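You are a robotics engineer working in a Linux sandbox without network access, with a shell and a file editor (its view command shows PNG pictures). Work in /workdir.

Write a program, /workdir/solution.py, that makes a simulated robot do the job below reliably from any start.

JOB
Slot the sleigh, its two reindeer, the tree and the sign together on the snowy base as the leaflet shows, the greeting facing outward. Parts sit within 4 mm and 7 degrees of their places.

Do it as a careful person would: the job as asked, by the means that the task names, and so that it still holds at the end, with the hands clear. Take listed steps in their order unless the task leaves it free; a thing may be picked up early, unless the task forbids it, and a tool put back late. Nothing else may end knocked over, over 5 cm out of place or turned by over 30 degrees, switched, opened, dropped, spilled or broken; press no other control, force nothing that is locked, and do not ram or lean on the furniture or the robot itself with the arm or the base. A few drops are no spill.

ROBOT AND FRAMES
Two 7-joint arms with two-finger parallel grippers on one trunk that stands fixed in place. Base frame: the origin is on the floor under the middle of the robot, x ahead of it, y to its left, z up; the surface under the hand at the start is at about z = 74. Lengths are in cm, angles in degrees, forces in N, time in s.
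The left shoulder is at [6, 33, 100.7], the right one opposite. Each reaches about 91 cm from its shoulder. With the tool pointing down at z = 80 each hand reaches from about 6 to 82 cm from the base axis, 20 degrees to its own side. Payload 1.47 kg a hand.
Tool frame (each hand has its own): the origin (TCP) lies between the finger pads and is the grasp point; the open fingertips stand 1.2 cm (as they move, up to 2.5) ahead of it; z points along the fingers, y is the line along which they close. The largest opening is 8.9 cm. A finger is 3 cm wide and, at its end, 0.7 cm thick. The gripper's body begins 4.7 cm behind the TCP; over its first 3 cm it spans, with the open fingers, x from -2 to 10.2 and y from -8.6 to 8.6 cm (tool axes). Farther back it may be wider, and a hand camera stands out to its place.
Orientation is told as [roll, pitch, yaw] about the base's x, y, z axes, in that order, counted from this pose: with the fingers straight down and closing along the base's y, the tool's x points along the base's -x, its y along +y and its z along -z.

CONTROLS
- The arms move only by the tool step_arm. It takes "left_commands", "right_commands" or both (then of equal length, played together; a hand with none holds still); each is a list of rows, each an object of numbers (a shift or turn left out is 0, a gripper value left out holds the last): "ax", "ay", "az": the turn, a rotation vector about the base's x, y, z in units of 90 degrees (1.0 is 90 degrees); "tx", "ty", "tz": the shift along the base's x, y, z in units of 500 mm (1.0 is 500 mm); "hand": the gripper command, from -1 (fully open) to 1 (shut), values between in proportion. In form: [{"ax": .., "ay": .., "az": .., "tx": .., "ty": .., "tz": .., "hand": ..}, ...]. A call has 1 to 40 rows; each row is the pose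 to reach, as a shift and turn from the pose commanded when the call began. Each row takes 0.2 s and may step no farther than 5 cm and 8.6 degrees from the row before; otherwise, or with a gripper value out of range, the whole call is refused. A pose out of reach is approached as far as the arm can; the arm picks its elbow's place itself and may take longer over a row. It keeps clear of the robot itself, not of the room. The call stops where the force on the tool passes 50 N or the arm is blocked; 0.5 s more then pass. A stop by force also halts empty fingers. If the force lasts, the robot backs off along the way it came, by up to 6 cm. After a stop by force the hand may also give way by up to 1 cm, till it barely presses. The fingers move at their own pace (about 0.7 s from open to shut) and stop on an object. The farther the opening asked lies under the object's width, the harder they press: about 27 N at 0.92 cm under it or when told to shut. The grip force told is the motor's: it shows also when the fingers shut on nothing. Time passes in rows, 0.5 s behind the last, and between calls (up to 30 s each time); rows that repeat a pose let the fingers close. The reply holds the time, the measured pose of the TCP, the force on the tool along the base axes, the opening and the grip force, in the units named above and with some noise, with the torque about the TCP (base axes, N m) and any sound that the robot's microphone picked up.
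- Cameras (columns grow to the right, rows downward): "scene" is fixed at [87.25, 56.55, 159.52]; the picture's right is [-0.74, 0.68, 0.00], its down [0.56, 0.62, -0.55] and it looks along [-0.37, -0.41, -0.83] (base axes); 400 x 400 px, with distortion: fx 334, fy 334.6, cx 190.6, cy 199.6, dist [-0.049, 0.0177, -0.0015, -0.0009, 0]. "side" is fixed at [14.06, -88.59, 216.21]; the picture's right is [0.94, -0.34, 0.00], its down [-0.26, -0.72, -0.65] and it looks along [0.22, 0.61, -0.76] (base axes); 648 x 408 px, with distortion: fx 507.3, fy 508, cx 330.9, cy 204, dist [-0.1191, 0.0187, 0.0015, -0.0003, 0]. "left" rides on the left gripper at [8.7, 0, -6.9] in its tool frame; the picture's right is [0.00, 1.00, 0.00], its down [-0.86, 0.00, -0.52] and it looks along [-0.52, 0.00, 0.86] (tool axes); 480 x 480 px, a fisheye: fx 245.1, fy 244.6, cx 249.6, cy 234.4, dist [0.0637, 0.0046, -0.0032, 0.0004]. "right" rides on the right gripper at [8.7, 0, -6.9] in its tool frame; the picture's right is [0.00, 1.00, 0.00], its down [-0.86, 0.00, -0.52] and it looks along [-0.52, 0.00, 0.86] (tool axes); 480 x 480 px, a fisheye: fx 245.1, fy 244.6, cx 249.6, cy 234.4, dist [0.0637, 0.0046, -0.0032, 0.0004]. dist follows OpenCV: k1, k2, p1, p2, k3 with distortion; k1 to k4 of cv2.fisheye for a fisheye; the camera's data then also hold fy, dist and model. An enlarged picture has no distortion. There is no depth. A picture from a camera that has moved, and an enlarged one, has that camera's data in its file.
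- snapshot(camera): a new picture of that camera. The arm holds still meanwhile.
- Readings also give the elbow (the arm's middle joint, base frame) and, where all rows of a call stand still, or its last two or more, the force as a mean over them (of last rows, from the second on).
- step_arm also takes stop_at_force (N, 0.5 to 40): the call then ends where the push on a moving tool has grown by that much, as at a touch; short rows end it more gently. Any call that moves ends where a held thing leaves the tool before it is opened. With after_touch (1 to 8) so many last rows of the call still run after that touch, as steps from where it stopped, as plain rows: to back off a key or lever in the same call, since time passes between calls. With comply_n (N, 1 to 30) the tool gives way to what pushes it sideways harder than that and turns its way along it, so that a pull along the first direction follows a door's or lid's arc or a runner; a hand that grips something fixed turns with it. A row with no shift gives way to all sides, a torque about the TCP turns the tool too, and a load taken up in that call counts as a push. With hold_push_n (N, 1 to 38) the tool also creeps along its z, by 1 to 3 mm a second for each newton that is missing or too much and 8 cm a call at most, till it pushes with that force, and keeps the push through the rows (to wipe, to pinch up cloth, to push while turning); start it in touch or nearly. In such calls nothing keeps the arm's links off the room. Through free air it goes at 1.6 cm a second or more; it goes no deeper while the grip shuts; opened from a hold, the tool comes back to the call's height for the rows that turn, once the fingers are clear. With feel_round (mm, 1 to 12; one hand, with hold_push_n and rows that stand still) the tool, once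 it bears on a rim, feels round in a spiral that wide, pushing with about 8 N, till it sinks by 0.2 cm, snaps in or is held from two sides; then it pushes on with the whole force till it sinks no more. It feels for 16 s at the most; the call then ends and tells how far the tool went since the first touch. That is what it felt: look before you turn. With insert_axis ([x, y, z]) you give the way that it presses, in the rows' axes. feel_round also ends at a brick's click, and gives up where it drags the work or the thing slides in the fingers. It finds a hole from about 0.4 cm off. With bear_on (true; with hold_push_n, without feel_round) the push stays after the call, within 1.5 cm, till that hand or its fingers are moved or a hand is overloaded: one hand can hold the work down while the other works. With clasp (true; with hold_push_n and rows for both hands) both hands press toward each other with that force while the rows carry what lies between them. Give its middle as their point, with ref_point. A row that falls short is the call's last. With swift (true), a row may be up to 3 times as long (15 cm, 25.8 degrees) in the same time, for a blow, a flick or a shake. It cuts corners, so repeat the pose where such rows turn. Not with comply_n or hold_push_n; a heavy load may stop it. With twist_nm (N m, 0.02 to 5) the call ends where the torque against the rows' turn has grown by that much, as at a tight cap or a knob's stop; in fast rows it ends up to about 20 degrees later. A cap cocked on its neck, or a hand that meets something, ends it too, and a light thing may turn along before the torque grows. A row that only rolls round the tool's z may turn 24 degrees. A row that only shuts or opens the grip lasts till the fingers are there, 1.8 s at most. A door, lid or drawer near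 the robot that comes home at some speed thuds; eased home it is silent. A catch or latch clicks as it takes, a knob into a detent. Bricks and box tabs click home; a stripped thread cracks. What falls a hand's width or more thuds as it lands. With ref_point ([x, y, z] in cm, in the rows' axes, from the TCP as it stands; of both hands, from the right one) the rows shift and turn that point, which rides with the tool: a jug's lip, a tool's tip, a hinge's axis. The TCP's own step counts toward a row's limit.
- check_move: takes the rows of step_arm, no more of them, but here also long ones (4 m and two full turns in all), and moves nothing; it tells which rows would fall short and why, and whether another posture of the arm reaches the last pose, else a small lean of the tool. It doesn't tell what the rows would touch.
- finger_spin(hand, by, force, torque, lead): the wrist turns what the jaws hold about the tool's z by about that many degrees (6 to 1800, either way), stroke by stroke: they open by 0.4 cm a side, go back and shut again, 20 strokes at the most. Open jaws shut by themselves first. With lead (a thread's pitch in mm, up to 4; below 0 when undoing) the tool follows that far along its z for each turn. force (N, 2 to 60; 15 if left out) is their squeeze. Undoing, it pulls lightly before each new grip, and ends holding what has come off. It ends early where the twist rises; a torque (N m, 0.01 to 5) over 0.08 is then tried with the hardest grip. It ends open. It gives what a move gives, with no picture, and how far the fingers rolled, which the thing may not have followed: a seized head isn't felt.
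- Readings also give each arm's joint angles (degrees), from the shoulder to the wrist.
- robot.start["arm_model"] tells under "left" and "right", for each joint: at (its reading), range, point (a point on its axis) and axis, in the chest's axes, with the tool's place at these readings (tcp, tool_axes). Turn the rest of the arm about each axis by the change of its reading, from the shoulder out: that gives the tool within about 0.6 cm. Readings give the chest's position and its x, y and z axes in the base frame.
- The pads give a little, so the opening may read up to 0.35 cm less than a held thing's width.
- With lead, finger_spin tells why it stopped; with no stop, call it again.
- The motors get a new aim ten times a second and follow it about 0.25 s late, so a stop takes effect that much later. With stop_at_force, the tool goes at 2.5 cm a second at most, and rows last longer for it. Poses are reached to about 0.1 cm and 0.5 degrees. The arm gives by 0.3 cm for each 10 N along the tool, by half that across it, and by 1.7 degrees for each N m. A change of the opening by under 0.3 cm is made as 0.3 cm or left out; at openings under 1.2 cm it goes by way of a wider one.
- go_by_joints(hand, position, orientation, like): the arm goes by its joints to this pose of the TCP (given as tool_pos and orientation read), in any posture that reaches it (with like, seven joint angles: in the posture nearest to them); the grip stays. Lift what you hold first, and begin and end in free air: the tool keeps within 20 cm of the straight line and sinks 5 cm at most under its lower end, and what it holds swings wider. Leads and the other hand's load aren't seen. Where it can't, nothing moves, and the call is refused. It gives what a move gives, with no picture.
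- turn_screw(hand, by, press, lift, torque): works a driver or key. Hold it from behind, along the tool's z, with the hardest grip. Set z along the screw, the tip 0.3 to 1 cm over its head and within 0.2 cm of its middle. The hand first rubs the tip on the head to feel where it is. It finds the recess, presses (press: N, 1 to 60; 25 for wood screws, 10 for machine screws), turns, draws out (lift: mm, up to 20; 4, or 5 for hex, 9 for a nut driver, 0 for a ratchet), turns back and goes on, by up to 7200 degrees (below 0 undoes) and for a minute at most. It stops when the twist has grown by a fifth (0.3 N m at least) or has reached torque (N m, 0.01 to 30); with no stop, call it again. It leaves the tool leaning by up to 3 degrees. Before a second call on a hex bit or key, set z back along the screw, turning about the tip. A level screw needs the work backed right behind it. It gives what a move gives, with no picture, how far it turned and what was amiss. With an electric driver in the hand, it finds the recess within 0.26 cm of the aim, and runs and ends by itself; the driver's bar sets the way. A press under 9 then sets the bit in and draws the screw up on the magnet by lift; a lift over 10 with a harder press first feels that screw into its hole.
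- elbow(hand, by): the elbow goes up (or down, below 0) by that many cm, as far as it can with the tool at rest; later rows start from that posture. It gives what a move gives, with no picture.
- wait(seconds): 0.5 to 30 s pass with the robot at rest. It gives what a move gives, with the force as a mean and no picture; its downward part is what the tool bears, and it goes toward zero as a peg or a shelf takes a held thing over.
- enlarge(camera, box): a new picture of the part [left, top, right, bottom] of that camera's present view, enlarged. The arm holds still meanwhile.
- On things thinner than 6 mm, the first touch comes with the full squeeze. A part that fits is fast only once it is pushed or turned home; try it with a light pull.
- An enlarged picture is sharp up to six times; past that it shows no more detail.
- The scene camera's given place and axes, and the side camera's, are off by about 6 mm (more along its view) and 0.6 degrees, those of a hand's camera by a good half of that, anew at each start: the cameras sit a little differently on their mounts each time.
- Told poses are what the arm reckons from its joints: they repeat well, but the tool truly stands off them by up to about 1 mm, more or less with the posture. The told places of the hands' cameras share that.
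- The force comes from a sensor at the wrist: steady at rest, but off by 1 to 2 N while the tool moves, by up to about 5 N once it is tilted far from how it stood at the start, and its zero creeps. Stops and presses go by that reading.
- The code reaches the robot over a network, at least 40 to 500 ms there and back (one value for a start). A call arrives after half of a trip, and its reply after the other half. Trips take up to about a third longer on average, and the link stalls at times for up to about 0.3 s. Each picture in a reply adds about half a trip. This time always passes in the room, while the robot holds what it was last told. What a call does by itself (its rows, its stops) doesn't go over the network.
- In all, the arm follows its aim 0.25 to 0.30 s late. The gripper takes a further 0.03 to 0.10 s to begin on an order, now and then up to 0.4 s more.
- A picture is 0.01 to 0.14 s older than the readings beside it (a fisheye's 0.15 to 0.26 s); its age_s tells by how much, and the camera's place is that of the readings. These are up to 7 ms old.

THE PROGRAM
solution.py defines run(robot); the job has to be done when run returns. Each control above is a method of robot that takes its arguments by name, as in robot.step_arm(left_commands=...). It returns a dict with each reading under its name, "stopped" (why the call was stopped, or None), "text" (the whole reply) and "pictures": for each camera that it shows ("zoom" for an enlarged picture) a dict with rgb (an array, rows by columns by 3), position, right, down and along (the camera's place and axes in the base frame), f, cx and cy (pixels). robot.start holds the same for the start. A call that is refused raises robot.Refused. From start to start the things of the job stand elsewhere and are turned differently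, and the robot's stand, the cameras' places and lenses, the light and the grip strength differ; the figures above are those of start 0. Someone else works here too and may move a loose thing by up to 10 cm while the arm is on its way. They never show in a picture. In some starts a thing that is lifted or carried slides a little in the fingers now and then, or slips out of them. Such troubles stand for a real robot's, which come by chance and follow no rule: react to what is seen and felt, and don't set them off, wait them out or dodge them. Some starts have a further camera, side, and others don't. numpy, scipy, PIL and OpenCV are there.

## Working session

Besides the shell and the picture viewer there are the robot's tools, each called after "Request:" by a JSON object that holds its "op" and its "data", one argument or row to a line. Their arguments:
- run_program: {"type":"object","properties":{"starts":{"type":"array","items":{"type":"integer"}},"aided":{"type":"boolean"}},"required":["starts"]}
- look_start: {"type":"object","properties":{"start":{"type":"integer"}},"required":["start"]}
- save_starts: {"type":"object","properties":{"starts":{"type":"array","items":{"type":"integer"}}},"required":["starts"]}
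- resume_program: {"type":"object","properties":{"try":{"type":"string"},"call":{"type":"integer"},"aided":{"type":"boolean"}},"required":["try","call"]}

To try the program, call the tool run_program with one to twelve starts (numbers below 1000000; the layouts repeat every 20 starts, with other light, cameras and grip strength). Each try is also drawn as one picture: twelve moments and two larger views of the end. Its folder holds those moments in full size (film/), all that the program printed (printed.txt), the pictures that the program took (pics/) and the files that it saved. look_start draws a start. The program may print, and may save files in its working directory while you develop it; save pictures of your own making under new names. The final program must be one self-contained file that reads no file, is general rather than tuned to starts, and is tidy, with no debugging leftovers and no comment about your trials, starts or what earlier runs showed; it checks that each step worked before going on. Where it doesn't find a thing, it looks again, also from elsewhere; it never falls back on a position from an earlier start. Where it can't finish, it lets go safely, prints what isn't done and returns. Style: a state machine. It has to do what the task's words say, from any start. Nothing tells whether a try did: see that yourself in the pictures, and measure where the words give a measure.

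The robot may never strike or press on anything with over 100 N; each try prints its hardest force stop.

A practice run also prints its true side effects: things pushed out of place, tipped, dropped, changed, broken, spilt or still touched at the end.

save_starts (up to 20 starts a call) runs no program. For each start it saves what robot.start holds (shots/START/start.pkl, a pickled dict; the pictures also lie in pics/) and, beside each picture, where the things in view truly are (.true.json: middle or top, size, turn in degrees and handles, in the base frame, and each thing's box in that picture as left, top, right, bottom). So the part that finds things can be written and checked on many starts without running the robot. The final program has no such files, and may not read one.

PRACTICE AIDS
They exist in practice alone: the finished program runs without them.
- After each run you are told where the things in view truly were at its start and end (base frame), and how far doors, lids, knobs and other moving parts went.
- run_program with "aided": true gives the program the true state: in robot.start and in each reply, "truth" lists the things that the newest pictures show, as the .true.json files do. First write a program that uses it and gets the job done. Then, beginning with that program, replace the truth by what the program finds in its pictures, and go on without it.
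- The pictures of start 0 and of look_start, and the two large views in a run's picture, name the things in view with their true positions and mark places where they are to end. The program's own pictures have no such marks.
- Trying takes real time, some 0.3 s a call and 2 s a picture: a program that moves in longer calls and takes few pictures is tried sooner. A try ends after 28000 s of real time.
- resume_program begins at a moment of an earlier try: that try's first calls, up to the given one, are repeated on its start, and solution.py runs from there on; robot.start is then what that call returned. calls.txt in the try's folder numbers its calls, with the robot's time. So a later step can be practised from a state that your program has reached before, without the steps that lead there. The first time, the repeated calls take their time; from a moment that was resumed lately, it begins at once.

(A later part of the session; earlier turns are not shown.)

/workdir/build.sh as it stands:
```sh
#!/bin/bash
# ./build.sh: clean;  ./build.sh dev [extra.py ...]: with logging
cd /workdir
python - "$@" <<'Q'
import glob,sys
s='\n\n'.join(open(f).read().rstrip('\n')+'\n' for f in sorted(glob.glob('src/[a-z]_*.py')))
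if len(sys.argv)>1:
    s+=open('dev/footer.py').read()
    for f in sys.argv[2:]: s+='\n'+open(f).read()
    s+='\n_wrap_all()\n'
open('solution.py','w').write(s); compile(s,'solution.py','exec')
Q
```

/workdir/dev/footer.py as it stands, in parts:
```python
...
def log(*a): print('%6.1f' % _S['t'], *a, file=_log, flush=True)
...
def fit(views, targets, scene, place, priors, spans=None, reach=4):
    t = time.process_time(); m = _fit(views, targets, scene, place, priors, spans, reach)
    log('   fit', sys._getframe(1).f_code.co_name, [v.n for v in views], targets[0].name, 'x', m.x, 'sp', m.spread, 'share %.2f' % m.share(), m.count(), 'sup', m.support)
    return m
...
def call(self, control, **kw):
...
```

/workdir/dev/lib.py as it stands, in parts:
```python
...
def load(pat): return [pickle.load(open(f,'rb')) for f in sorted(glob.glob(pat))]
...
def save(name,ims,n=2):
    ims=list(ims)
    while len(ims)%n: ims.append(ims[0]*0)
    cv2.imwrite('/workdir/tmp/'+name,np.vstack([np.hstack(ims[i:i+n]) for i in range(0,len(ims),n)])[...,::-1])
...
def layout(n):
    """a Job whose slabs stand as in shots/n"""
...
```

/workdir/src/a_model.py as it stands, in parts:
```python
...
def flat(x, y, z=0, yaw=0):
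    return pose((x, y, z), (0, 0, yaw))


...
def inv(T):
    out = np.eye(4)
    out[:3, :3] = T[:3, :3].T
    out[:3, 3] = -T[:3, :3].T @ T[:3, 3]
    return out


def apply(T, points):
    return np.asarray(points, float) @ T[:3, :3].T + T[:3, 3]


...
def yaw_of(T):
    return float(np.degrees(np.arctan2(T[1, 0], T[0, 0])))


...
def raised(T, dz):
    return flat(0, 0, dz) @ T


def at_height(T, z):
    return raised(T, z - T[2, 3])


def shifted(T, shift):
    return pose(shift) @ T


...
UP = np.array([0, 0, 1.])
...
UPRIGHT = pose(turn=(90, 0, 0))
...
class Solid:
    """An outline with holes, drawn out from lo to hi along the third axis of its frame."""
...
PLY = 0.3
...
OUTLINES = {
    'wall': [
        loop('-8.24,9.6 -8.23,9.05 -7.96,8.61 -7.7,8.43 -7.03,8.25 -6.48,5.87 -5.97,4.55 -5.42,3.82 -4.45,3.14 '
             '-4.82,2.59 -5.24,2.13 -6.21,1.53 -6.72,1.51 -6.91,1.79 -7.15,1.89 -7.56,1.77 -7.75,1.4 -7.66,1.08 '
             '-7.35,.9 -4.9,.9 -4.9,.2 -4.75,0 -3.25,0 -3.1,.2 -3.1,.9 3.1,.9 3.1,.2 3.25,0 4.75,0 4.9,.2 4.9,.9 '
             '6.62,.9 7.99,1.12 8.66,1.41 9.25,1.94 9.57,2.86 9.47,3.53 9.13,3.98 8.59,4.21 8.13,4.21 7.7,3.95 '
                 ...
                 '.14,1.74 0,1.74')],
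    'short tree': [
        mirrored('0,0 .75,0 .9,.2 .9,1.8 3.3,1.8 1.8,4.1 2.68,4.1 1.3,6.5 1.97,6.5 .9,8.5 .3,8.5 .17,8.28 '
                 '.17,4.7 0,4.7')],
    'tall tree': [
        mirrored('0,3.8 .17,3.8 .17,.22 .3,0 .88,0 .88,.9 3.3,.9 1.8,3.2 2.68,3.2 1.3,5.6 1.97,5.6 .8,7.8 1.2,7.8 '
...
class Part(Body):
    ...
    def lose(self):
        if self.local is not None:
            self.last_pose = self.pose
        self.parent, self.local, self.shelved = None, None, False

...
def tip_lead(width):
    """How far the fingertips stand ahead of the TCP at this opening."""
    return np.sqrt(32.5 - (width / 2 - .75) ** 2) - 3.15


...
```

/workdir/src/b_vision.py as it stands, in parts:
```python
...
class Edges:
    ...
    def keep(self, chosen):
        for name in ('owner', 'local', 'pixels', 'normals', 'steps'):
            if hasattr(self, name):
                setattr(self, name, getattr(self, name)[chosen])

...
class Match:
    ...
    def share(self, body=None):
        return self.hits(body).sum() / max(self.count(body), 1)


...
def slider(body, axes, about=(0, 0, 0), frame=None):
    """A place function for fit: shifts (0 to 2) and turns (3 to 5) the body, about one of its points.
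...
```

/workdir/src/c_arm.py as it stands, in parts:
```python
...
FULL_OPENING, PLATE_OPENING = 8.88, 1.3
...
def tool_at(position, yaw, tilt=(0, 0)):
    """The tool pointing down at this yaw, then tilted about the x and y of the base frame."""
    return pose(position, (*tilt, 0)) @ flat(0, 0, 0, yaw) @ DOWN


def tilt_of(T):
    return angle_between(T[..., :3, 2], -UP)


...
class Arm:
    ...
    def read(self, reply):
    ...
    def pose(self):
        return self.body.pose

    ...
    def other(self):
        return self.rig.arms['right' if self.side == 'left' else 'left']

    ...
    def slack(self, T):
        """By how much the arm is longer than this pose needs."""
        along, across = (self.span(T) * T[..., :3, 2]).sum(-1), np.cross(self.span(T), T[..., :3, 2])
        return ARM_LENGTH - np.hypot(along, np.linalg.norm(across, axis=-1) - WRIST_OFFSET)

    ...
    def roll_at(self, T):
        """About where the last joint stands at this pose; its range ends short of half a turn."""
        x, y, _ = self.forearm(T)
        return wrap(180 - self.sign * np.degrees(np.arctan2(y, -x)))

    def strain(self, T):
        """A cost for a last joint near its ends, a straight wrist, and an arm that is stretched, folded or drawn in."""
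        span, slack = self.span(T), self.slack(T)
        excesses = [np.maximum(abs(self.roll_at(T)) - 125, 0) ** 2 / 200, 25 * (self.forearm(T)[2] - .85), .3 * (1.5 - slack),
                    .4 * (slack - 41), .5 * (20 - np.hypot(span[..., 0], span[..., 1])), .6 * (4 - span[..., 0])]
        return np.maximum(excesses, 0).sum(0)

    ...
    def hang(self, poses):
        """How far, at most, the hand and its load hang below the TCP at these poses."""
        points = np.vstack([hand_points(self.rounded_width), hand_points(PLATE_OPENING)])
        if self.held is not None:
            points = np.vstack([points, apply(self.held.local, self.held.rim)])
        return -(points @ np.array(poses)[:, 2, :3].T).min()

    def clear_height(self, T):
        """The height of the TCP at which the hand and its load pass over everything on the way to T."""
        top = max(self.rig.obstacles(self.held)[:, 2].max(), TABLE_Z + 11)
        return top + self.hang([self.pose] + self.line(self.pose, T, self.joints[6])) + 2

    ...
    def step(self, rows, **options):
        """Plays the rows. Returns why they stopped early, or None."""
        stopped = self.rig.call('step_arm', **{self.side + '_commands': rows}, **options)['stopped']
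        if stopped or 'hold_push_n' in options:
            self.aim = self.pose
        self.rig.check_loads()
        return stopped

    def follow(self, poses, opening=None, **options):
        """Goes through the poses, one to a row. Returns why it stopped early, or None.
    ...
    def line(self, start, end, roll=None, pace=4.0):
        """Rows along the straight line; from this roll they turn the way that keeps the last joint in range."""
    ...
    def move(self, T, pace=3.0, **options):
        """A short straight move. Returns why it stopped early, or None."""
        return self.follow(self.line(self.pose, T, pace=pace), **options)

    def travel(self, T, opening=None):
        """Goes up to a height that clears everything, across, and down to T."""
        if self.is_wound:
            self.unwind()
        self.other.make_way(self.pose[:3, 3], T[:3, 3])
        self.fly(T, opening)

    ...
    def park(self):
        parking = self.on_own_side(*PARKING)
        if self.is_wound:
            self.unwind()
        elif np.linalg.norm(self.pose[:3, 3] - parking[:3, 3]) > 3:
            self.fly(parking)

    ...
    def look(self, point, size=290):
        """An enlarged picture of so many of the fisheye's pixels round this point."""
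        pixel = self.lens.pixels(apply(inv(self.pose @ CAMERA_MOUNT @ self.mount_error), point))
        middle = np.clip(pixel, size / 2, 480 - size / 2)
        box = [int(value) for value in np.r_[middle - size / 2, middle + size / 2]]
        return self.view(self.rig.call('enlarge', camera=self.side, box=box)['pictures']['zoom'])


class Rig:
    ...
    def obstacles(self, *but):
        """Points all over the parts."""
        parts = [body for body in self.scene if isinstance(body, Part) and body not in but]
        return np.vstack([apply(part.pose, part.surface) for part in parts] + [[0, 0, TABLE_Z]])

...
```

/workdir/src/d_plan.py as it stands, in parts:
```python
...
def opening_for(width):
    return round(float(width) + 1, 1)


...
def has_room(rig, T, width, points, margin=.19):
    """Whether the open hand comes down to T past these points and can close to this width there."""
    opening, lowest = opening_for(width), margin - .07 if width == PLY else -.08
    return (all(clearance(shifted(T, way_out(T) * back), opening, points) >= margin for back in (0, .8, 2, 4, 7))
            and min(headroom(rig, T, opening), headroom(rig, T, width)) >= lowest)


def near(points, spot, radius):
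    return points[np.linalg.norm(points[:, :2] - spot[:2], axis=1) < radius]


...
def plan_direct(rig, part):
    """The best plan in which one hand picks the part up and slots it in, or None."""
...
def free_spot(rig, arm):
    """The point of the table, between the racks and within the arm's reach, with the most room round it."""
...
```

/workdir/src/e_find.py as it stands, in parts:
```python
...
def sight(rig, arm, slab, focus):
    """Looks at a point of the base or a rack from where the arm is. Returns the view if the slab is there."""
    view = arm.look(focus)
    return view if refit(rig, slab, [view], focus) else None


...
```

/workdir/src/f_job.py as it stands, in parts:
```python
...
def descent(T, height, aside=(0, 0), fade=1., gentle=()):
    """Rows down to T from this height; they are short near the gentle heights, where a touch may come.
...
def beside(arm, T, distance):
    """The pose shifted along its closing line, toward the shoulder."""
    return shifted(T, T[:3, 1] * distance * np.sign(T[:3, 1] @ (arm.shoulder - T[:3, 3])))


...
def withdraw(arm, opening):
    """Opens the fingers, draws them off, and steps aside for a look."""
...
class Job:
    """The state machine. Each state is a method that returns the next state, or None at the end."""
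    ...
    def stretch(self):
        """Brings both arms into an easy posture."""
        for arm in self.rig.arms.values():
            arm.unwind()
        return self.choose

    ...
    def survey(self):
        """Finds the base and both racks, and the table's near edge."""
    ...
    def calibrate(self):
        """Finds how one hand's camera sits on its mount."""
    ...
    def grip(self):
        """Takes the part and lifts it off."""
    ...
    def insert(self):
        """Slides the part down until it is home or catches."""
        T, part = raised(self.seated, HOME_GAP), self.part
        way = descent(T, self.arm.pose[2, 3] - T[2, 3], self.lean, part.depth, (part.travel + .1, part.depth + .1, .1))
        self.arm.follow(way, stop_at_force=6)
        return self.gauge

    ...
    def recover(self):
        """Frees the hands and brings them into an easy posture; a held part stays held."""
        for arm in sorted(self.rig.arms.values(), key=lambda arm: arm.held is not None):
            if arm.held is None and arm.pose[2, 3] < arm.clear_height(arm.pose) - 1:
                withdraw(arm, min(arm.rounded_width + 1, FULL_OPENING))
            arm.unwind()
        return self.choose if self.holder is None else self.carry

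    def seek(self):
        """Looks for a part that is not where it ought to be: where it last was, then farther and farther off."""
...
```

View /workdir/tmp/s.png

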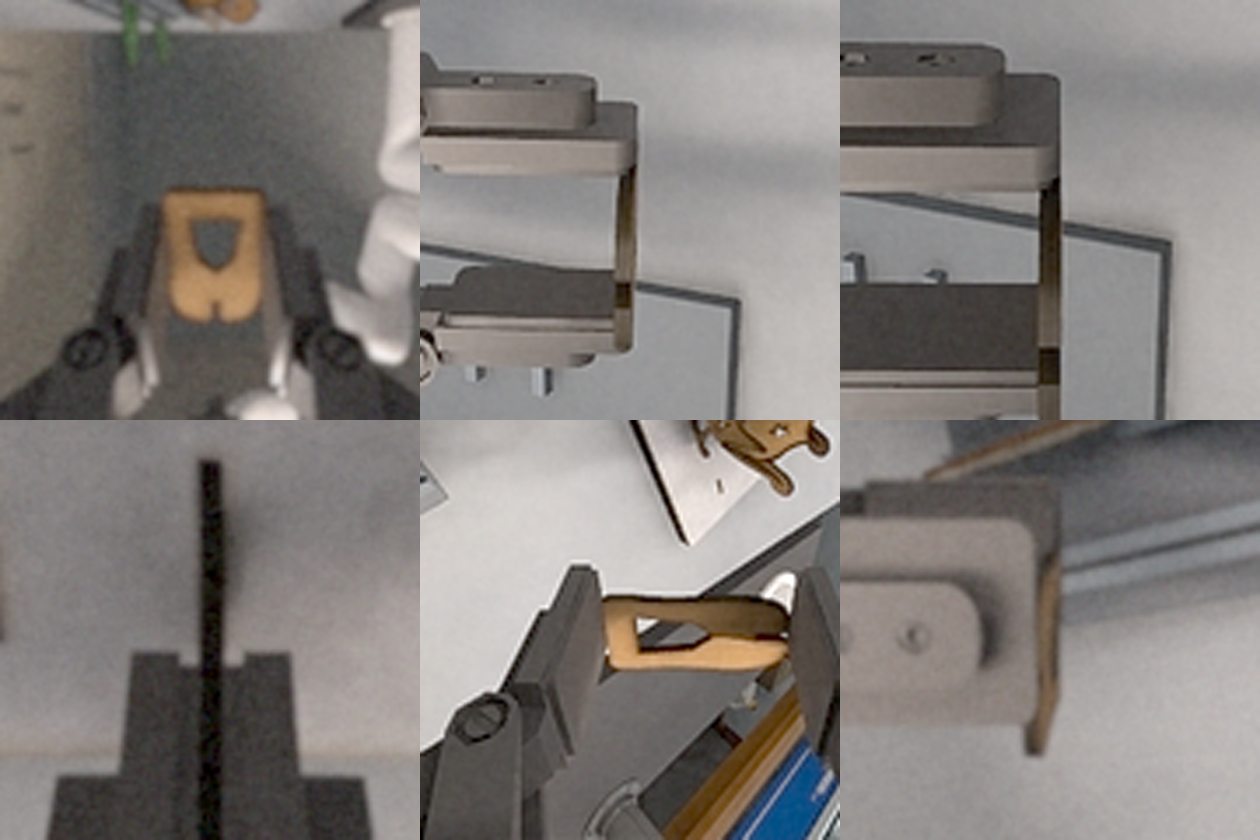

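```bash
cd /workdir/dev; export PYTHONDONTWRITEBYTECODE=1; grep -n "^def \|^class \|    def " ../src/b_vision.py; sed -n '/^def slider/,/^def /p;/^def fit/,/^class /p' ../src/b_vision.py | head -90
```

```text
7:class Lens:
10:    def __init__(self, picture):
18:    def pixels(self, q):
24:    def rays(self, pixels):
32:class View:
35:    def __init__(self, picture, arm, tool, hands):
52:    def camera(self):
55:    def pixels(self, points):
58:    def contains(self, pixels, margin=5):
65:    def sample(self, pixels):
69:    def cast(self, pixels, bodies):
97:class Edges:
100:    def __init__(self, view, targets, scene):
125:    def __len__(self):
128:    def keep(self, chosen):
133:    def points(self):
137:    def shifts(self):
141:    def responses(self, reach):
150:    def measure(self, reach):
162:class Match:
168:    def __init__(self, x, spread, traces, place):
178:    def hits(self, body):
181:    def count(self, body=None):
184:    def share(self, body=None):
188:def measure_all(traces, reach):
192:def trace(views, targets, scene):
196:def shift_slopes(traces, place, x):
206:def vote(traces, place, x, spans):
226:def fit(views, targets, scene, place, priors, spans=None, reach=4):
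256:def slider(body, axes, about=(0, 0, 0), frame=None):
265:    def place(x):
272:class TableMap:
277:    def __init__(self, views, z, xs=(20, 90), ys=(-70, 75)):
291:    def blend(self, cue):
295:    def search(self, cues, stamps, yaws, count, near=None):
318:def slope_cue(axis):
319:    def cue(image):
326:def slot_cue(image):
332:def slab_candidates(table, body, count, near=None):
344:    def stamps(yaw):
356:def table_edge(table):
364:class Silhouette:
367:    def __init__(self, view, part, scene):
389:    def shows(self, points):
396:def crossings(silhouettes):
408:class Stencil:
411:    def __init__(self, part):
420:    def score(self, silhouettes, turns, middles, every=1):
431:def likely_poses(part, silhouettes, count):
def fit(views, targets, scene, place, priors, spans=None, reach=4):
    """Moves the model by place(x) until the targets' edges lie on those of the views.

    priors are the parameters' expected sizes; spans, where given, are searched through first.
    """
    x, priors = np.zeros(len(priors)), np.array(priors, float)
    spread = priors
    place(x)
    traces = trace(views, targets, scene)
    if traces and spans is not None:
        x, reach = vote(traces, place, x, spans)
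        place(x)
        traces = trace(views, targets, scene)
    for window in (reach, 3, 2):
        if not traces:
            break
        offsets, found = measure_all(traces, window)
        slopes, offsets = shift_slopes(traces, place, x)[found], offsets[found]
        step, errors, noise = 0, np.zeros(len(offsets)), .25 * window
        for _ in range(8):
            weights = .25 / (noise ** 2 + errors ** 2)
            normal = slopes.T * weights @ slopes + np.diag(priors ** -2)
            step = np.linalg.solve(normal, slopes.T @ (weights * offsets) - x / priors ** 2)
            errors = slopes @ step - offsets
        x, spread = x + step, np.sqrt(np.diag(np.linalg.inv(normal)))
        place(x)
        traces = trace(views, targets, scene)
    return Match(x, spread, traces, place)


def slider(body, axes, about=(0, 0, 0), frame=None):
def slider(body, axes, about=(0, 0, 0), frame=None):
    """A place function for fit: shifts (0 to 2) and turns (3 to 5) the body, about one of its points.
    """A place function for fit: shifts (0 to 2) and turns (3 to 5) the body, about one of its points.


    The axes are the body's own, or those of the given pose.
    The axes are the body's own, or those of the given pose.
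    """
    """
    start, pivot = body.local.copy(), pose(about)
    start, pivot = body.local.copy(), pose(about)
    if frame is not None:
    if frame is not None:
        pivot[:3, :3] = body.pose[:3, :3].T @ frame[:3, :3]
        pivot[:3, :3] = body.pose[:3, :3].T @ frame[:3, :3]


    def place(x):
    def place(x):
        six = np.zeros(6)
        six = np.zeros(6)
        six[list(axes)] = x
        six[list(axes)] = x
        body.local = start @ pivot @ twist(six) @ inv(pivot)
        body.local = start @ pivot @ twist(six) @ inv(pivot)
    return place
    return place




class TableMap:
class TableMap:
    """The views put together as a map of one height, to search through for flat shapes."""

    CELL = 0.25

    def __init__(self, views, z, xs=(20, 90), ys=(-70, 75)):
        self.corner, self.z = np.array([xs[0], ys[0]]), z
        x, y = np.meshgrid(np.arange(*xs, self.CELL), np.arange(*ys, self.CELL))
        self.points = points = np.dstack([x, y, np.full(x.shape, z)])
        self.layers = []
        for view in views:
            pixels = view.pixels(points)
            coarse = pixels[::3, ::3]
            hidden = view.cast(coarse.reshape(-1, 2), view.hands)[2].reshape(coarse.shape[:2]) >= 0
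            hidden = cv2.resize(hidden.astype(np.uint8), x.shape[::-1], interpolation=cv2.INTER_NEAREST)
            seen = cv2.erode((view.contains(pixels) & (hidden == 0)).astype(np.uint8), np.ones((9, 9)))
            weight = seen / np.linalg.norm(points - view.camera[:3, 3], axis=2) ** 6
            self.layers.append((view.sample(pixels), weight.astype(np.float32)))

    def blend(self, cue):
        total = sum(weight for _, weight in self.layers) + 1e-30
        return sum(cue(image) * (weight / total) for image, weight in self.layers).astype(np.float32)

    def search(self, cues, stamps, yaws, count, near=None):
        """The best poses for a stamp; stamps(yaw) gives for each cue its points and their weights."""
        maps = [self.blend(cue) for cue in cues]
        scores = []
```

```bash
cd /workdir/dev; export PYTHONDONTWRITEBYTECODE=1; cat > h_cand.py <<'E'
def cands(kind, pitch=0, count=8):
    solid = Solid(OUTLINES[kind], -PLY / 2, PLY / 2, 'brown', 'burnt', spacing=.05)
    pts = np.vstack([solid.loops[0], solid.rim[:len(solid.rim) // 2, :2]]); mid = pts.mean(0); out = []
    half = 1.5 if pitch == 0 else .45
    for angle in range(0, 180, 3):
        A = flat(*mid, 0, angle); x, y, _ = apply(inv(A), np.c_[pts, 0 * pts[:, 0]]).T
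        for place in np.arange(x.min(), x.max(), .25):
            b, c = abs(x - place) < half, abs(x - place) < half + .4
            if not b.any(): continue
            lo, hi = y[b].min(), y[b].max(); one, two = x[b & (y < lo + .04)], x[b & (y > hi - .04)]
            ov = min(one.max(), two.max()) - max(one.min(), two.min()); sl = max(y[c].max() - hi, lo - y[c].min()) / .4
            if 1 < hi - lo < 7.85 and ov > -.2 * (hi - lo) and sl < .45:
                m = .15 * min(ov, 2) + min(ov / (hi - lo), 0) - sl - .04 * abs(place)
                out.append((m, angle, place, hi - lo, ov, sl, np.ptp(one), np.ptp(two), A @ flat(place, (lo + hi) / 2)))
    out.sort(key=lambda o: -o[0]); keep = []
    for o in out:
        if all(min(abs(o[1] - k[1]), 180 - abs(o[1] - k[1])) > 14 or np.linalg.norm(o[-1][:2, 3] - k[-1][:2, 3]) > 1.4 for k in keep): keep.append(o)
    return keep[:count]
E
cat > q2.py <<'E'
from lib import *
exec(open('h_cand.py').read())
ims=[]
for kind in OUTLINES:
    im=np.full((330,480,3),255,np.uint8); L=OUTLINES[kind]; c=(L[0].min(0)+L[0].max(0))/2; k=24 if kind in('wall','tall tree','short tree') else 38
    P=lambda p:np.rint((np.asarray(p)[...,:2]-c)*[k,-k]+[240,165]).astype(np.int32)
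    cv2.fillPoly(im,[P(l) for l in L],(210,190,160)); print(kind)
    for i,o in enumerate(cands(kind)):
        col=tuple(int(v) for v in cv2.applyColorMap(np.uint8([[i*32]]),cv2.COLORMAP_JET)[0,0]*.8)
        for s in(-1,1):
            a,b=P(apply(o[-1],[[-1.5,s*o[3]/2,0],[1.5,s*o[3]/2,0]])); cv2.line(im,tuple(a),tuple(b),col,2); cv2.putText(im,str(i),tuple(P(apply(o[-1],[0,s*(o[3]/2+.3),0]))),0,.5,col,2)
        print('  ',i,' '.join('%.2f'%v for v in o[:-1]))
    ims.append(im)
save('s.png',ims,4)
E
time python q2.py
```

```text
wall
   0 0.30 0.00 -0.06 5.10 2.91 0.00 2.95 2.94
   1 -0.10 168.00 -2.52 7.34 0.03 0.00 0.03 0.09
   2 -0.15 18.00 5.50 6.76 0.49 0.00 0.54 1.62
   3 -0.15 42.00 6.06 7.00 0.67 0.01 0.93 0.69
   4 -0.18 21.00 7.49 6.75 0.76 0.00 0.92 0.84
   5 -0.21 120.00 -6.02 7.18 0.23 0.00 0.35 0.31
   6 -0.22 3.00 6.72 6.72 0.31 0.00 1.10 0.31
   7 -0.23 3.00 3.47 7.17 -0.32 0.00 0.74 0.08
bearer
   0 0.28 90.00 0.02 6.60 1.90 0.00 1.90 1.90
   1 0.19 0.00 2.70 1.90 2.07 0.00 2.07 2.07
   2 0.18 0.00 -2.80 1.90 1.97 0.00 1.97 1.98
   3 0.16 0.00 -0.05 2.30 1.09 0.00 2.95 1.09
   4 0.02 105.00 -0.05 6.87 0.11 0.00 0.13 0.13
   5 0.02 75.00 -0.05 6.87 0.11 0.00 0.13 0.13
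   6 -0.10 75.00 1.45 6.85 0.06 0.05 0.14 0.08
   7 -0.10 105.00 1.45 6.85 0.06 0.05 0.08 0.14
seat
   0 0.30 0.00 -0.05 4.60 2.95 0.00 2.95 2.95
   1 0.30 90.00 -0.05 5.60 2.95 0.00 2.95 2.95
   2 0.24 90.00 1.45 5.60 2.32 0.00 2.32 2.32
   3 0.24 0.00 1.45 4.60 2.82 0.00 2.83 2.82
   4 0.24 0.00 -1.55 4.60 2.72 0.00 2.73 2.72
   5 0.24 90.00 -1.55 5.60 2.23 0.00 2.23 2.23
   6 -0.01 51.00 -0.05 7.25 -0.01 0.00 0.04 0.04
   7 -0.01 129.00 -0.05 7.25 -0.01 0.00 0.04 0.04
backrest
   0 0.30 90.00 -0.00 6.60 2.95 0.00 2.95 2.95
   1 0.24 90.00 -1.50 6.60 2.22 0.00 2.23 2.22
   2 0.17 90.00 1.50 6.60 1.54 0.00 1.54 1.54
   3 0.01 120.00 -0.10 7.62 0.08 0.00 0.28 0.08
   4 0.01 60.00 -0.10 7.62 0.08 0.00 0.08 0.28
   5 0.00 0.00 -0.05 5.60 0.04 0.00 2.95 0.04
   6 -0.00 21.00 -0.14 6.02 0.04 0.00 0.09 0.13
   7 -0.00 159.00 -0.14 6.02 0.04 0.00 0.13 0.09
dashboard
   0 0.30 90.00 0.06 6.60 2.84 0.00 2.84 2.84
   1 0.25 0.00 -0.05 3.95 1.65 0.00 2.95 1.65
   2 0.20 90.00 -1.44 6.60 1.72 0.00 1.73 1.73
   3 0.14 90.00 1.56 6.60 1.34 0.00 1.34 1.34
   4 0.07 0.00 1.45 3.95 0.85 0.00 2.95 0.85
   5 0.05 0.00 -1.55 3.95 0.80 0.01 2.95 0.80
   6 -0.01 66.00 0.11 7.29 -0.01 0.00 0.08 0.09
   7 -0.01 114.00 0.11 7.29 -0.01 0.00 0.09 0.08
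leg
   0 0.29 90.00 -0.21 3.06 2.94 0.00 2.94 2.94
   1 0.22 0.00 -0.03 5.70 1.45 0.00 2.73 1.45
   2 0.12 90.00 1.29 3.06 1.17 0.00 1.17 1.17
   3 0.09 90.00 -1.71 3.00 1.04 0.00 1.04 1.04
   4 0.01 159.00 -0.04 6.05 0.09 0.00 0.56 0.09
   5 0.01 21.00 -0.04 6.05 0.09 0.00 0.09 0.56
   6 0.00 0.00 1.47 5.70 0.42 0.00 1.39 0.42
   7 0.00 0.00 -1.53 5.70 0.42 0.00 1.29 0.42
body
   0 0.24 0.00 -1.41 2.43 2.91 0.00 2.94 2.91
   1 0.04 69.00 0.02 7.11 0.30 0.00 0.30 0.66
   2 -0.01 72.00 -1.35 7.09 0.30 0.00 0.30 0.68
   3 -0.07 0.00 0.34 5.20 -0.17 0.00 2.75 0.04
   4 -0.08 84.00 3.23 3.17 0.33 0.00 0.35 0.47
   5 -0.08 69.00 2.52 3.16 0.14 0.00 0.14 0.69
   6 -0.12 159.00 -3.21 5.57 0.07 0.00 0.14 0.07
   7 -0.13 0.00 1.84 5.20 -0.17 0.00 0.65 1.23
antlers
   0 0.15 120.00 0.19 5.10 1.04 0.00 1.21 2.13
   1 0.15 60.00 0.19 5.10 1.04 0.00 2.13 1.21
   2 0.04 90.00 0.02 5.80 0.24 0.00 0.24 0.24
   3 0.00 33.00 0.12 5.41 0.04 0.00 0.04 0.20
   4 0.00 147.00 0.12 5.41 0.04 0.00 0.20 0.04
   5 -0.02 90.00 1.52 5.80 0.24 0.00 0.24 0.24
   6 -0.03 63.00 -1.34 5.10 0.14 0.00 0.22 0.14
   7 -0.03 117.00 -1.34 5.10 0.14 0.00 0.14 0.22
short tree
   0 -0.00 90.00 0.27 5.36 0.07 0.00 0.07 0.07
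   1 -0.03 66.00 -0.90 6.40 0.02 0.00 0.02 0.38
   2 -0.03 114.00 -0.90 6.40 0.02 0.00 0.38 0.02
   3 -0.05 90.00 -1.23 6.60 0.02 0.00 0.02 0.02
   4 -0.09 63.00 -2.33 6.37 0.02 0.00 0.02 0.68
   5 -0.09 117.00 -2.33 6.37 0.02 0.00 0.68 0.02
   6 -0.09 63.00 2.17 5.23 -0.01 0.00 0.02 1.99
   7 -0.09 117.00 2.17 5.23 -0.01 0.00 1.99 0.02
tall tree
   0 0.01 90.00 -0.08 5.36 0.07 0.00 0.07 0.07
   1 -0.05 69.00 -1.40 6.41 0.01 0.00 0.02 0.22
   2 -0.05 111.00 -1.40 6.41 0.01 0.00 0.22 0.02
   3 -0.07 90.00 -1.83 6.60 0.02 0.00 0.02 0.02
   4 -0.09 90.00 2.42 3.94 0.07 0.00 0.07 0.07
   5 -0.11 66.00 -2.75 6.40 0.02 0.00 0.02 0.38
   6 -0.11 114.00 -2.75 6.40 0.02 0.00 0.38 0.02
   7 -0.13 90.00 -3.33 6.60 0.02 0.00 0.02 0.02
star
   0 0.00 90.00 -0.06 3.80 0.02 0.00 0.02 0.02
   1 -0.00 0.00 0.10 3.62 0.02 0.00 2.36 0.02
   2 -0.00 108.00 -0.10 3.63 0.02 0.00 0.02 2.39
   3 -0.00 72.00 -0.10 3.63 0.02 0.00 2.39 0.02
   4 -0.00 162.00 -0.11 3.81 0.02 0.00 0.02 0.02
   5 -0.00 18.00 -0.11 3.81 0.02 0.00 0.02 0.02
   6 -0.00 36.00 -0.12 3.65 0.02 0.00 0.02 2.32
   7 -0.00 144.00 -0.12 3.65 0.02 0.00 2.32 0.02
sign
   0 0.30 0.00 0.00 2.90 2.95 0.00 2.95 2.95
   1 0.24 0.00 -1.50 2.90 2.04 0.00 2.04 2.95
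   2 0.24 0.00 1.50 2.90 2.06 0.00 2.06 2.97
   3 0.04 0.00 -4.25 2.00 1.40 0.00 1.40 1.40
   4 0.04 0.00 4.25 2.00 1.40 0.00 1.40 1.40
   5 -0.04 69.00 -1.75 7.08 0.19 0.00 0.19 0.41
   6 -0.04 111.00 -1.75 7.08 0.19 0.00 0.41 0.19
   7 -0.37 165.00 2.82 3.07 0.03 0.26 0.14 0.14
real	0m1.544s
user	0m1.635s
sys	0m0.055s
```

View /workdir/tmp/s.png

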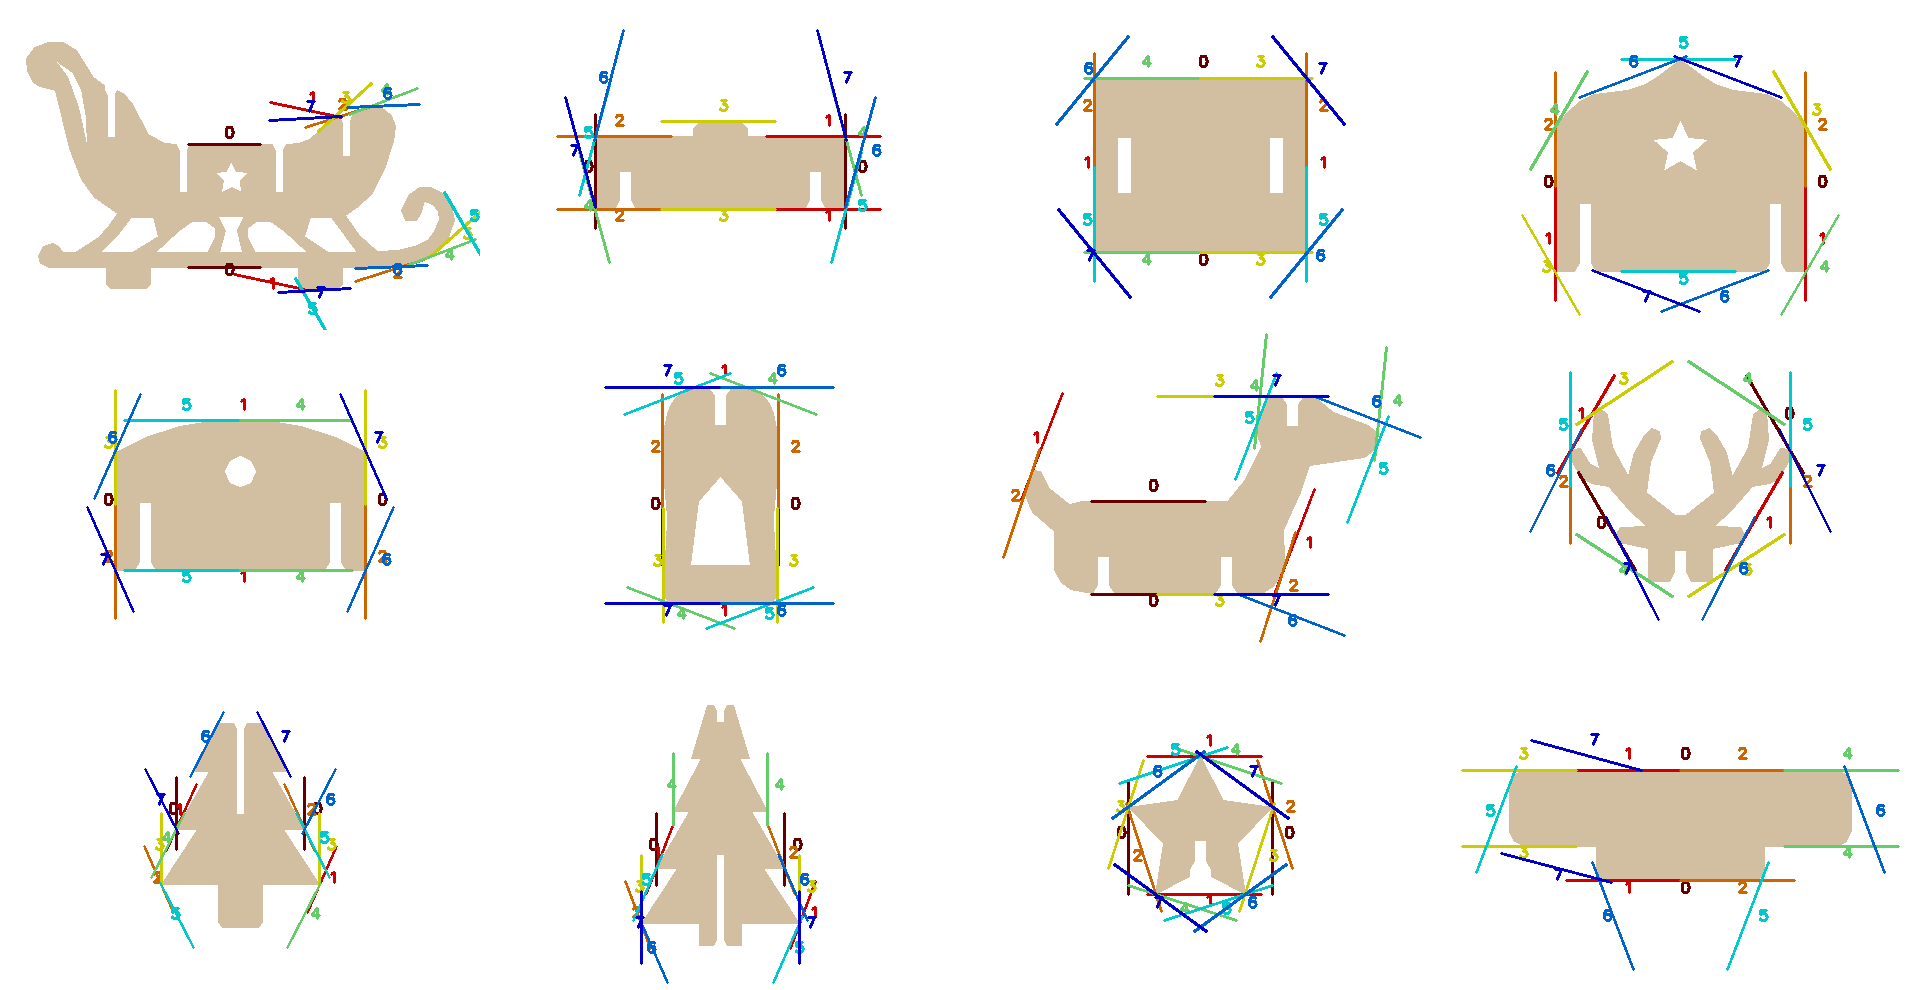

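```bash
cd /workdir/dev; export PYTHONDONTWRITEBYTECODE=1; sed -i 's/np.arange(x.min(), x.max(), .25)/np.arange(x.min() - 1, x.max() + 1, .25)/' h_cand.py
cat > h_exp.py <<'E'
_S['cap'] = 4000
def lay(j, part):
    rig = j.rig; j.part = part; j.plan = plan_direct(rig, part); arm = j.arm
    pick = part.pose @ j.plan.grasp
    arm.other.park(); arm.travel(at_height(beside(arm, pick, 4.5), arm.clear_height(pick)), opening_for(j.plan.width))
    sight(rig, arm, part.rack, part.centre); fit([arm.look(part.centre)], [part], rig.scene, slider(part, (0, 1)), (.5, .1), (1.5, 0))
    j.grip()
    spot = SPOT[0] = free_spot(rig, arm) if SPOT[0] is None else SPOT[0]
    T = tool_at(spot, 90 * -arm.sign, (0, -40 if part.name != 'seat' else 0)); T = shifted(T, (spot - apply(T @ part.local, part.middle)) * [1, 1, 0]); T = raised(T, arm.hang([T]) + .3)
    arm.travel(raised(T, 4)); arm.move(T, pace=1); part.lose(); withdraw(arm, 7)
    j.seek(); log('LAID', part.name, part.local is not None and (part.centre, part.pose[2, :3] @ part.normal)); return arm
SPOT = [None]
def tool_for(arm, part, A, width, pitch):
    frame = np.eye(4) if part.name == 'seat' else UPRIGHT; opts = []
    for face, yaw, sg in itertools.product((0, 180), (0, 180), (1, -1)):
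        lean = pose(turn=(0, face + sg * pitch, 0)); tip = A @ lean
        if pitch:
            corner = max(((s * 1.55, 0, 0) for s in (-1, 1)), key=lambda c: (lean[:3, :3] @ c)[2] * lean[2, 2]); tip = tip @ flat(-corner[0] + .35 * np.sign(corner[0]), 0, 0)
            ahead = (.2 - .35 * abs(lean[2, 0])) / abs(lean[2, 2])
        else: ahead = .2
        g = frame @ tip @ flat(0, 0, ahead - tip_lead(width), yaw); T = part.pose @ g
        if tilt_of(T) < 50: opts.append((arm.strain(T) + abs(arm.roll_at(T) - arm.joints[6]) / 300 - arm.slack(T) / 100, g))
    return min(opts, key=lambda o: o[0])[1]
def trial(j, arm, part, o, pitch, variant):
    rig = j.rig; width = o[3]; g = tool_for(arm, part, o[-1], width, pitch); T = part.pose @ g
    if not has_room(rig, T, width, near(rig.obstacles(), part.centre, 24), .1) and pitch == 0: log('NOROOM', part.name, np.array(o[1:4])); return
    arm.travel(raised(T, 9) if False else at_height(T, arm.clear_height(T) - 3), opening_for(width))
    arm.follow(arm.line(arm.pose, raised(T, 1), pace=3) + descent(T, .8), stop_at_force=None) if False else arm.follow(arm.line(arm.pose, raised(T, .8), pace=3) + [raised(T, .4), T, T, T])
    hand = float(1 - 2 * (width - 1) / FULL_OPENING); z0 = arm.pose[2, 3] - T[2, 3]
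    if variant == 'B':
        arm.follow([raised(T, -.05 * k) for k in range(1, 16)], stop_at_force=2.5)
    if variant == 'C':
        arm.step([{}] * 3, hold_push_n=4, insert_axis=[0, 0, -1]) if False else arm.step([{}] * 3, hold_push_n=4)
    z1 = arm.pose[2, 3] - T[2, 3]
    if variant == 'C': r = rig.call('step_arm', **{arm.side + '_commands': [{}, {'hand': hand}, {}, {}, {}]}, hold_push_n=4); arm.aim = arm.pose
    else: r = rig.call('step_arm', **{arm.side + '_commands': [{'hand': hand}]})
    z2, w2, F = arm.pose[2, 3] - T[2, 3], arm.width, r[arm.side + '_wrist_force']
    if r['stopped']: arm.aim = arm.pose
    s = arm.follow([raised(T, h) for h in (.5, 1, 1.5, 2, 4, 6, 8, 8)]); w3 = arm.width
    ok = abs(w3 - width + .15) < .5
    if ok:
        arm.grip(0); arm.follow([raised(T, 8) @ pose(turn=(0, a, 0)) @ flat(0, 0, 0, a / 2) for a in (7, 14, 7, 0, -7, -14, -7, 0, 0)]); ok = abs(arm.width - width + .15) < .5
    w4 = arm.width
    log('RESULT', part.name, variant, 'pitch', pitch, 'OK' if ok else 'FAIL', 'ang %d place %.1f w %.2f ov %.2f sl %.2f l %.2f %.2f' % o[1:-1], '| z %.2f %.2f %.2f' % (z0, z1, z2), 'w', w2, w3, w4, 'F', F, r[arm.side + '_grasp_force'], r['stopped'] and r['stopped'][:60])
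    if ok: arm.follow([raised(T, h) for h in (6, 4, 2, 1, .6, .5, .5)])
    arm.grip(opening_for(width)); arm.follow(arm.line(arm.pose, at_height(beside(arm, T, 3), T[2, 3] + 13), pace=3), FULL_OPENING if not ok else None)
    m = fit([arm.look(part.centre, 260)], [part], rig.scene, slider(part, (0, 1, 5), part.middle, np.eye(4)), (.5, .5, 8), (.8, .8, 12))
    if m.share() < .75: j.seek()
def dump(j, arm, part):
    rig = j.rig; o = cands(part.name)[0]; g = tool_for(arm, part, o[-1], o[3], 0); T = part.pose @ g
    for k in range(3):
        arm.travel(at_height(T, arm.clear_height(T) - 3), opening_for(o[3])); arm.follow(arm.line(arm.pose, raised(T, .8), pace=3) + [raised(T, .4), T, T, T]); arm.step([{}] * 3, hold_push_n=3); arm.grip(o[3] - 1)
        if abs(arm.width - o[3] + .15) < .5: break
    arm.travel(at_height(shifted(arm.pose, (0, 0, 0)), 92)); arm.travel(tool_at((38, arm.sign * 62, 92), -90 * arm.sign)); arm.grip(8); part.lose()
def run(robot):
    j = Job(robot); _S['job'] = j; j.stretch(); j.survey(); j.calibrate(); j.calibrate()
    first = abs(robot.start['left_tool_pos'][0] - 43.3) < .05
    for k, picks in ([(7, [(1, 0, 'AAABBBCCC'), (0, 0, 'BC'), (6, 0, 'BC'), (0, 20, 'BC'), (0, 35, 'BC')]), (11, [(i, 0, 'BC') for i in range(6)] + [(0, 20, 'BC'), (1, 20, 'BC'), (0, 35, 'BC')]), (13, [(i, 0, 'BC') for i in range(6)] + [(0, 20, 'BC')]), (4, [(0, 0, 'BC'), (1, 0, 'BC'), (1, 20, 'BC')])] if first else
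                     [(15, [(i, 0, 'BC') for i in range(7)] + [(0, 20, 'BC')]), (16, [(i, 0, 'BC') for i in range(6)]), (17, [(i, 0, 'BC') for i in range(4)]), (18, [(i, 0, 'BC') for i in (0, 1, 3)] + [(0, 20, 'BC')]), (0, [(i, 0, 'BC') for i in range(5)] + [(0, 20, 'BC')]), (2, [(i, 0, 'BC') for i in (1, 3)])]):
        part = j.rig.parts[k]
        try:
            arm = lay(j, part); C = cands(part.name)
            for i, pitch, vs in picks:
                for v in vs:
                    try: trial(j, arm, part, C[i], pitch, v)
                    except Trouble as e: log('TROUBLE', e); j.recover(); j.seek()
            dump(j, arm, part)
        except Exception: log('CRASH', traceback.format_exc()); j.recover()
E
python q2.py | grep -A8 "tree" | head -20; cd ..; ./build.sh dev dev/h_cand.py dev/h_exp.py; python - <<'E'
import sys; sys.path.insert(0,'/workdir/dev')
from lib import *
for n in range(20):
    j,g=layout(n); print(n,[ (s.pose[:2,3].round(),round(yaw_of(s.pose))) for s in g.slabs], [free_spot(g,a)[:2] for a in g.arms.values()], [round(float(a.slack(tool_at(g.racks[a.side].pose[:3,3]+8*UP,0)))) for a in g.arms.values()])
E
```

```text
short tree
   0 -0.00 90.00 0.27 5.36 0.07 0.00 0.07 0.07
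   1 -0.03 66.00 -0.90 6.40 0.02 0.00 0.02 0.38
   2 -0.03 114.00 -0.90 6.40 0.02 0.00 0.38 0.02
   3 -0.03 90.00 -4.73 1.80 1.05 0.00 1.05 1.05
   4 -0.05 90.00 -1.23 6.60 0.02 0.00 0.02 0.02
   5 -0.09 63.00 -2.33 6.37 0.02 0.00 0.02 0.68
   6 -0.09 117.00 -2.33 6.37 0.02 0.00 0.68 0.02
   7 -0.09 63.00 2.17 5.23 -0.01 0.00 0.02 1.99
tall tree
   0 0.01 90.00 -0.08 5.36 0.07 0.00 0.07 0.07
   1 -0.05 69.00 -1.40 6.41 0.01 0.00 0.02 0.22
   2 -0.05 111.00 -1.40 6.41 0.01 0.00 0.22 0.02
   3 -0.07 90.00 -1.83 6.60 0.02 0.00 0.02 0.02
   4 -0.09 90.00 2.42 3.94 0.07 0.00 0.07 0.07
   5 -0.11 66.00 -2.75 6.40 0.02 0.00 0.02 0.38
   6 -0.11 114.00 -2.75 6.40 0.02 0.00 0.38 0.02
   7 -0.13 90.00 -3.33 6.60 0.02 0.00 0.02 0.02
0 [(array([54., 12.]), -1), (array([56., 44.]), -96), (array([ 50., -17.]), -104)] [array([48.  , 27.15]), array([30.  , 29.15])] [20, 25]
1 [(array([ 52., -12.]), 22), (array([50., 21.]), -73), (array([ 65., -41.]), -89)] [array([32.   ,  1.262]), array([ 40.   , -40.738])] [26, 13]
2 [(array([61., 12.]), 11), (array([65., 49.]), -89), (array([ 61., -17.]), -100)] [array([36.   , -7.215]), array([38.   , -9.215])] [11, 15]
3 [(array([62.,  1.]), -44), (array([59., 33.]), -91), (array([ 58., -33.]), -87)] [array([36.   , -7.013]), array([ 48.   , -11.013])] [19, 20]
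4 [(array([56., -5.]), 149), (array([48., 24.]), -88), (array([ 57., -33.]), -89)] [array([ 36.   , -15.238]), array([ 36.   , -15.238])] [28, 21]
5 [(array([52., -4.]), 72), (array([63., 30.]), -101), (array([ 61., -39.]), -81)] [array([36.   ,  5.455]), array([36.   ,  7.455])] [14, 16]
6 [(array([65.,  6.]), -162), (array([69., 43.]), -78), (array([ 67., -23.]), -71)] [array([36.   , -6.772]), array([36.   , 13.228])] [8, 10]
7 [(array([51.,  1.]), 17), (array([59., 31.]), -99), (array([ 61., -32.]), -82)] [array([36.   , 15.794]), array([36.   , 15.794])] [18, 17]
8 [(array([52., -3.]), 163), (array([65., 31.]), -93), (array([ 52., -35.]), -85)] [array([40.   , 21.011]), array([36.   , 21.011])] [13, 26]
9 [(array([59., 13.]), 19), (array([60., 45.]), -58), (array([ 69., -20.]), -93)] [array([36.   , -7.987]), array([ 44.   , -11.987])] [17, 8]
10 [(array([52., 11.]), -147), (array([61., 44.]), -111), (array([ 62., -25.]), -86)] [array([ 36.   , -16.951]), array([36.   , 23.049])] [16, 15]
11 [(array([58.,  8.]), 27), (array([67., 37.]), -84), (array([ 68., -26.]), -88)] [array([ 36.   , -14.075]), array([36.   , 17.925])] [11, 10]
12 [(array([61., 14.]), 96), (array([59., 48.]), -80), (array([ 66., -19.]), -93)] [array([36.   , -6.987]), array([36.   ,  7.013])] [16, 11]
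13 [(array([59., 16.]), -180), (array([65., 42.]), -122), (array([58., -9.]), -56)] [array([34. ,  1.2]), array([34. ,  1.2])] [12, 15]
14 [(array([55., -6.]), 147), (array([57., 27.]), -90), (array([ 65., -39.]), -89)] [array([ 36.   , -15.338]), array([ 44.   , -21.338])] [20, 12]
15 [(array([52., -8.]), 0), (array([59., 30.]), -87), (array([ 57., -35.]), -93)] [array([38.   , 10.813]), array([36.   , 10.813])] [19, 21]
16 [(array([52., 14.]), -18), (array([55., 46.]), -84), (array([ 63., -18.]), -78)] [array([40.   , -4.066]), array([42.   , -2.066])] [21, 13]
17 [(array([59.,  2.]), -9), (array([60., 28.]), -64), (array([ 59., -26.]), -97)] [array([ 36.   , -13.933]), array([36.   , 22.067])] [17, 18]
18 [(array([47., 12.]), -127), (array([62., 46.]), -91), (array([ 61., -22.]), -84)] [array([ 36.   , -17.528]), array([34.   , 24.472])] [14, 16]
19 [(array([51., -4.]), -1), (array([55., 27.]), -115), (array([ 53., -36.]), -70)] [array([36.   , 14.081]), array([34.   , 14.081])] [22, 24]
```

```bash
cd /workdir; python -c "
import pickle
for n in (3,8): print(pickle.load(open(f'shots/{n}/start.pkl','rb'))['left_tool_pos'])" | tee tmp/o.txt; x=$(head -1 tmp/o.txt | sed 's/\[\([0-9.]*\),.*/\1/'); sed -i "s/- 43.3) < .05/- $x) < .05/" dev/h_exp.py; ./build.sh dev dev/h_cand.py dev/h_exp.py; grep "first =" solution.py
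```

```text
[43.05, 16.99, 102.04]
[45.03, 22.69, 108.15]
                    first = inside.argmax(1)
                    hit, where, on_face = hit[keep], where[keep], (on_face & (first == 0))[keep]
    first = abs(robot.start['left_tool_pos'][0] - 43.05) < .05
```

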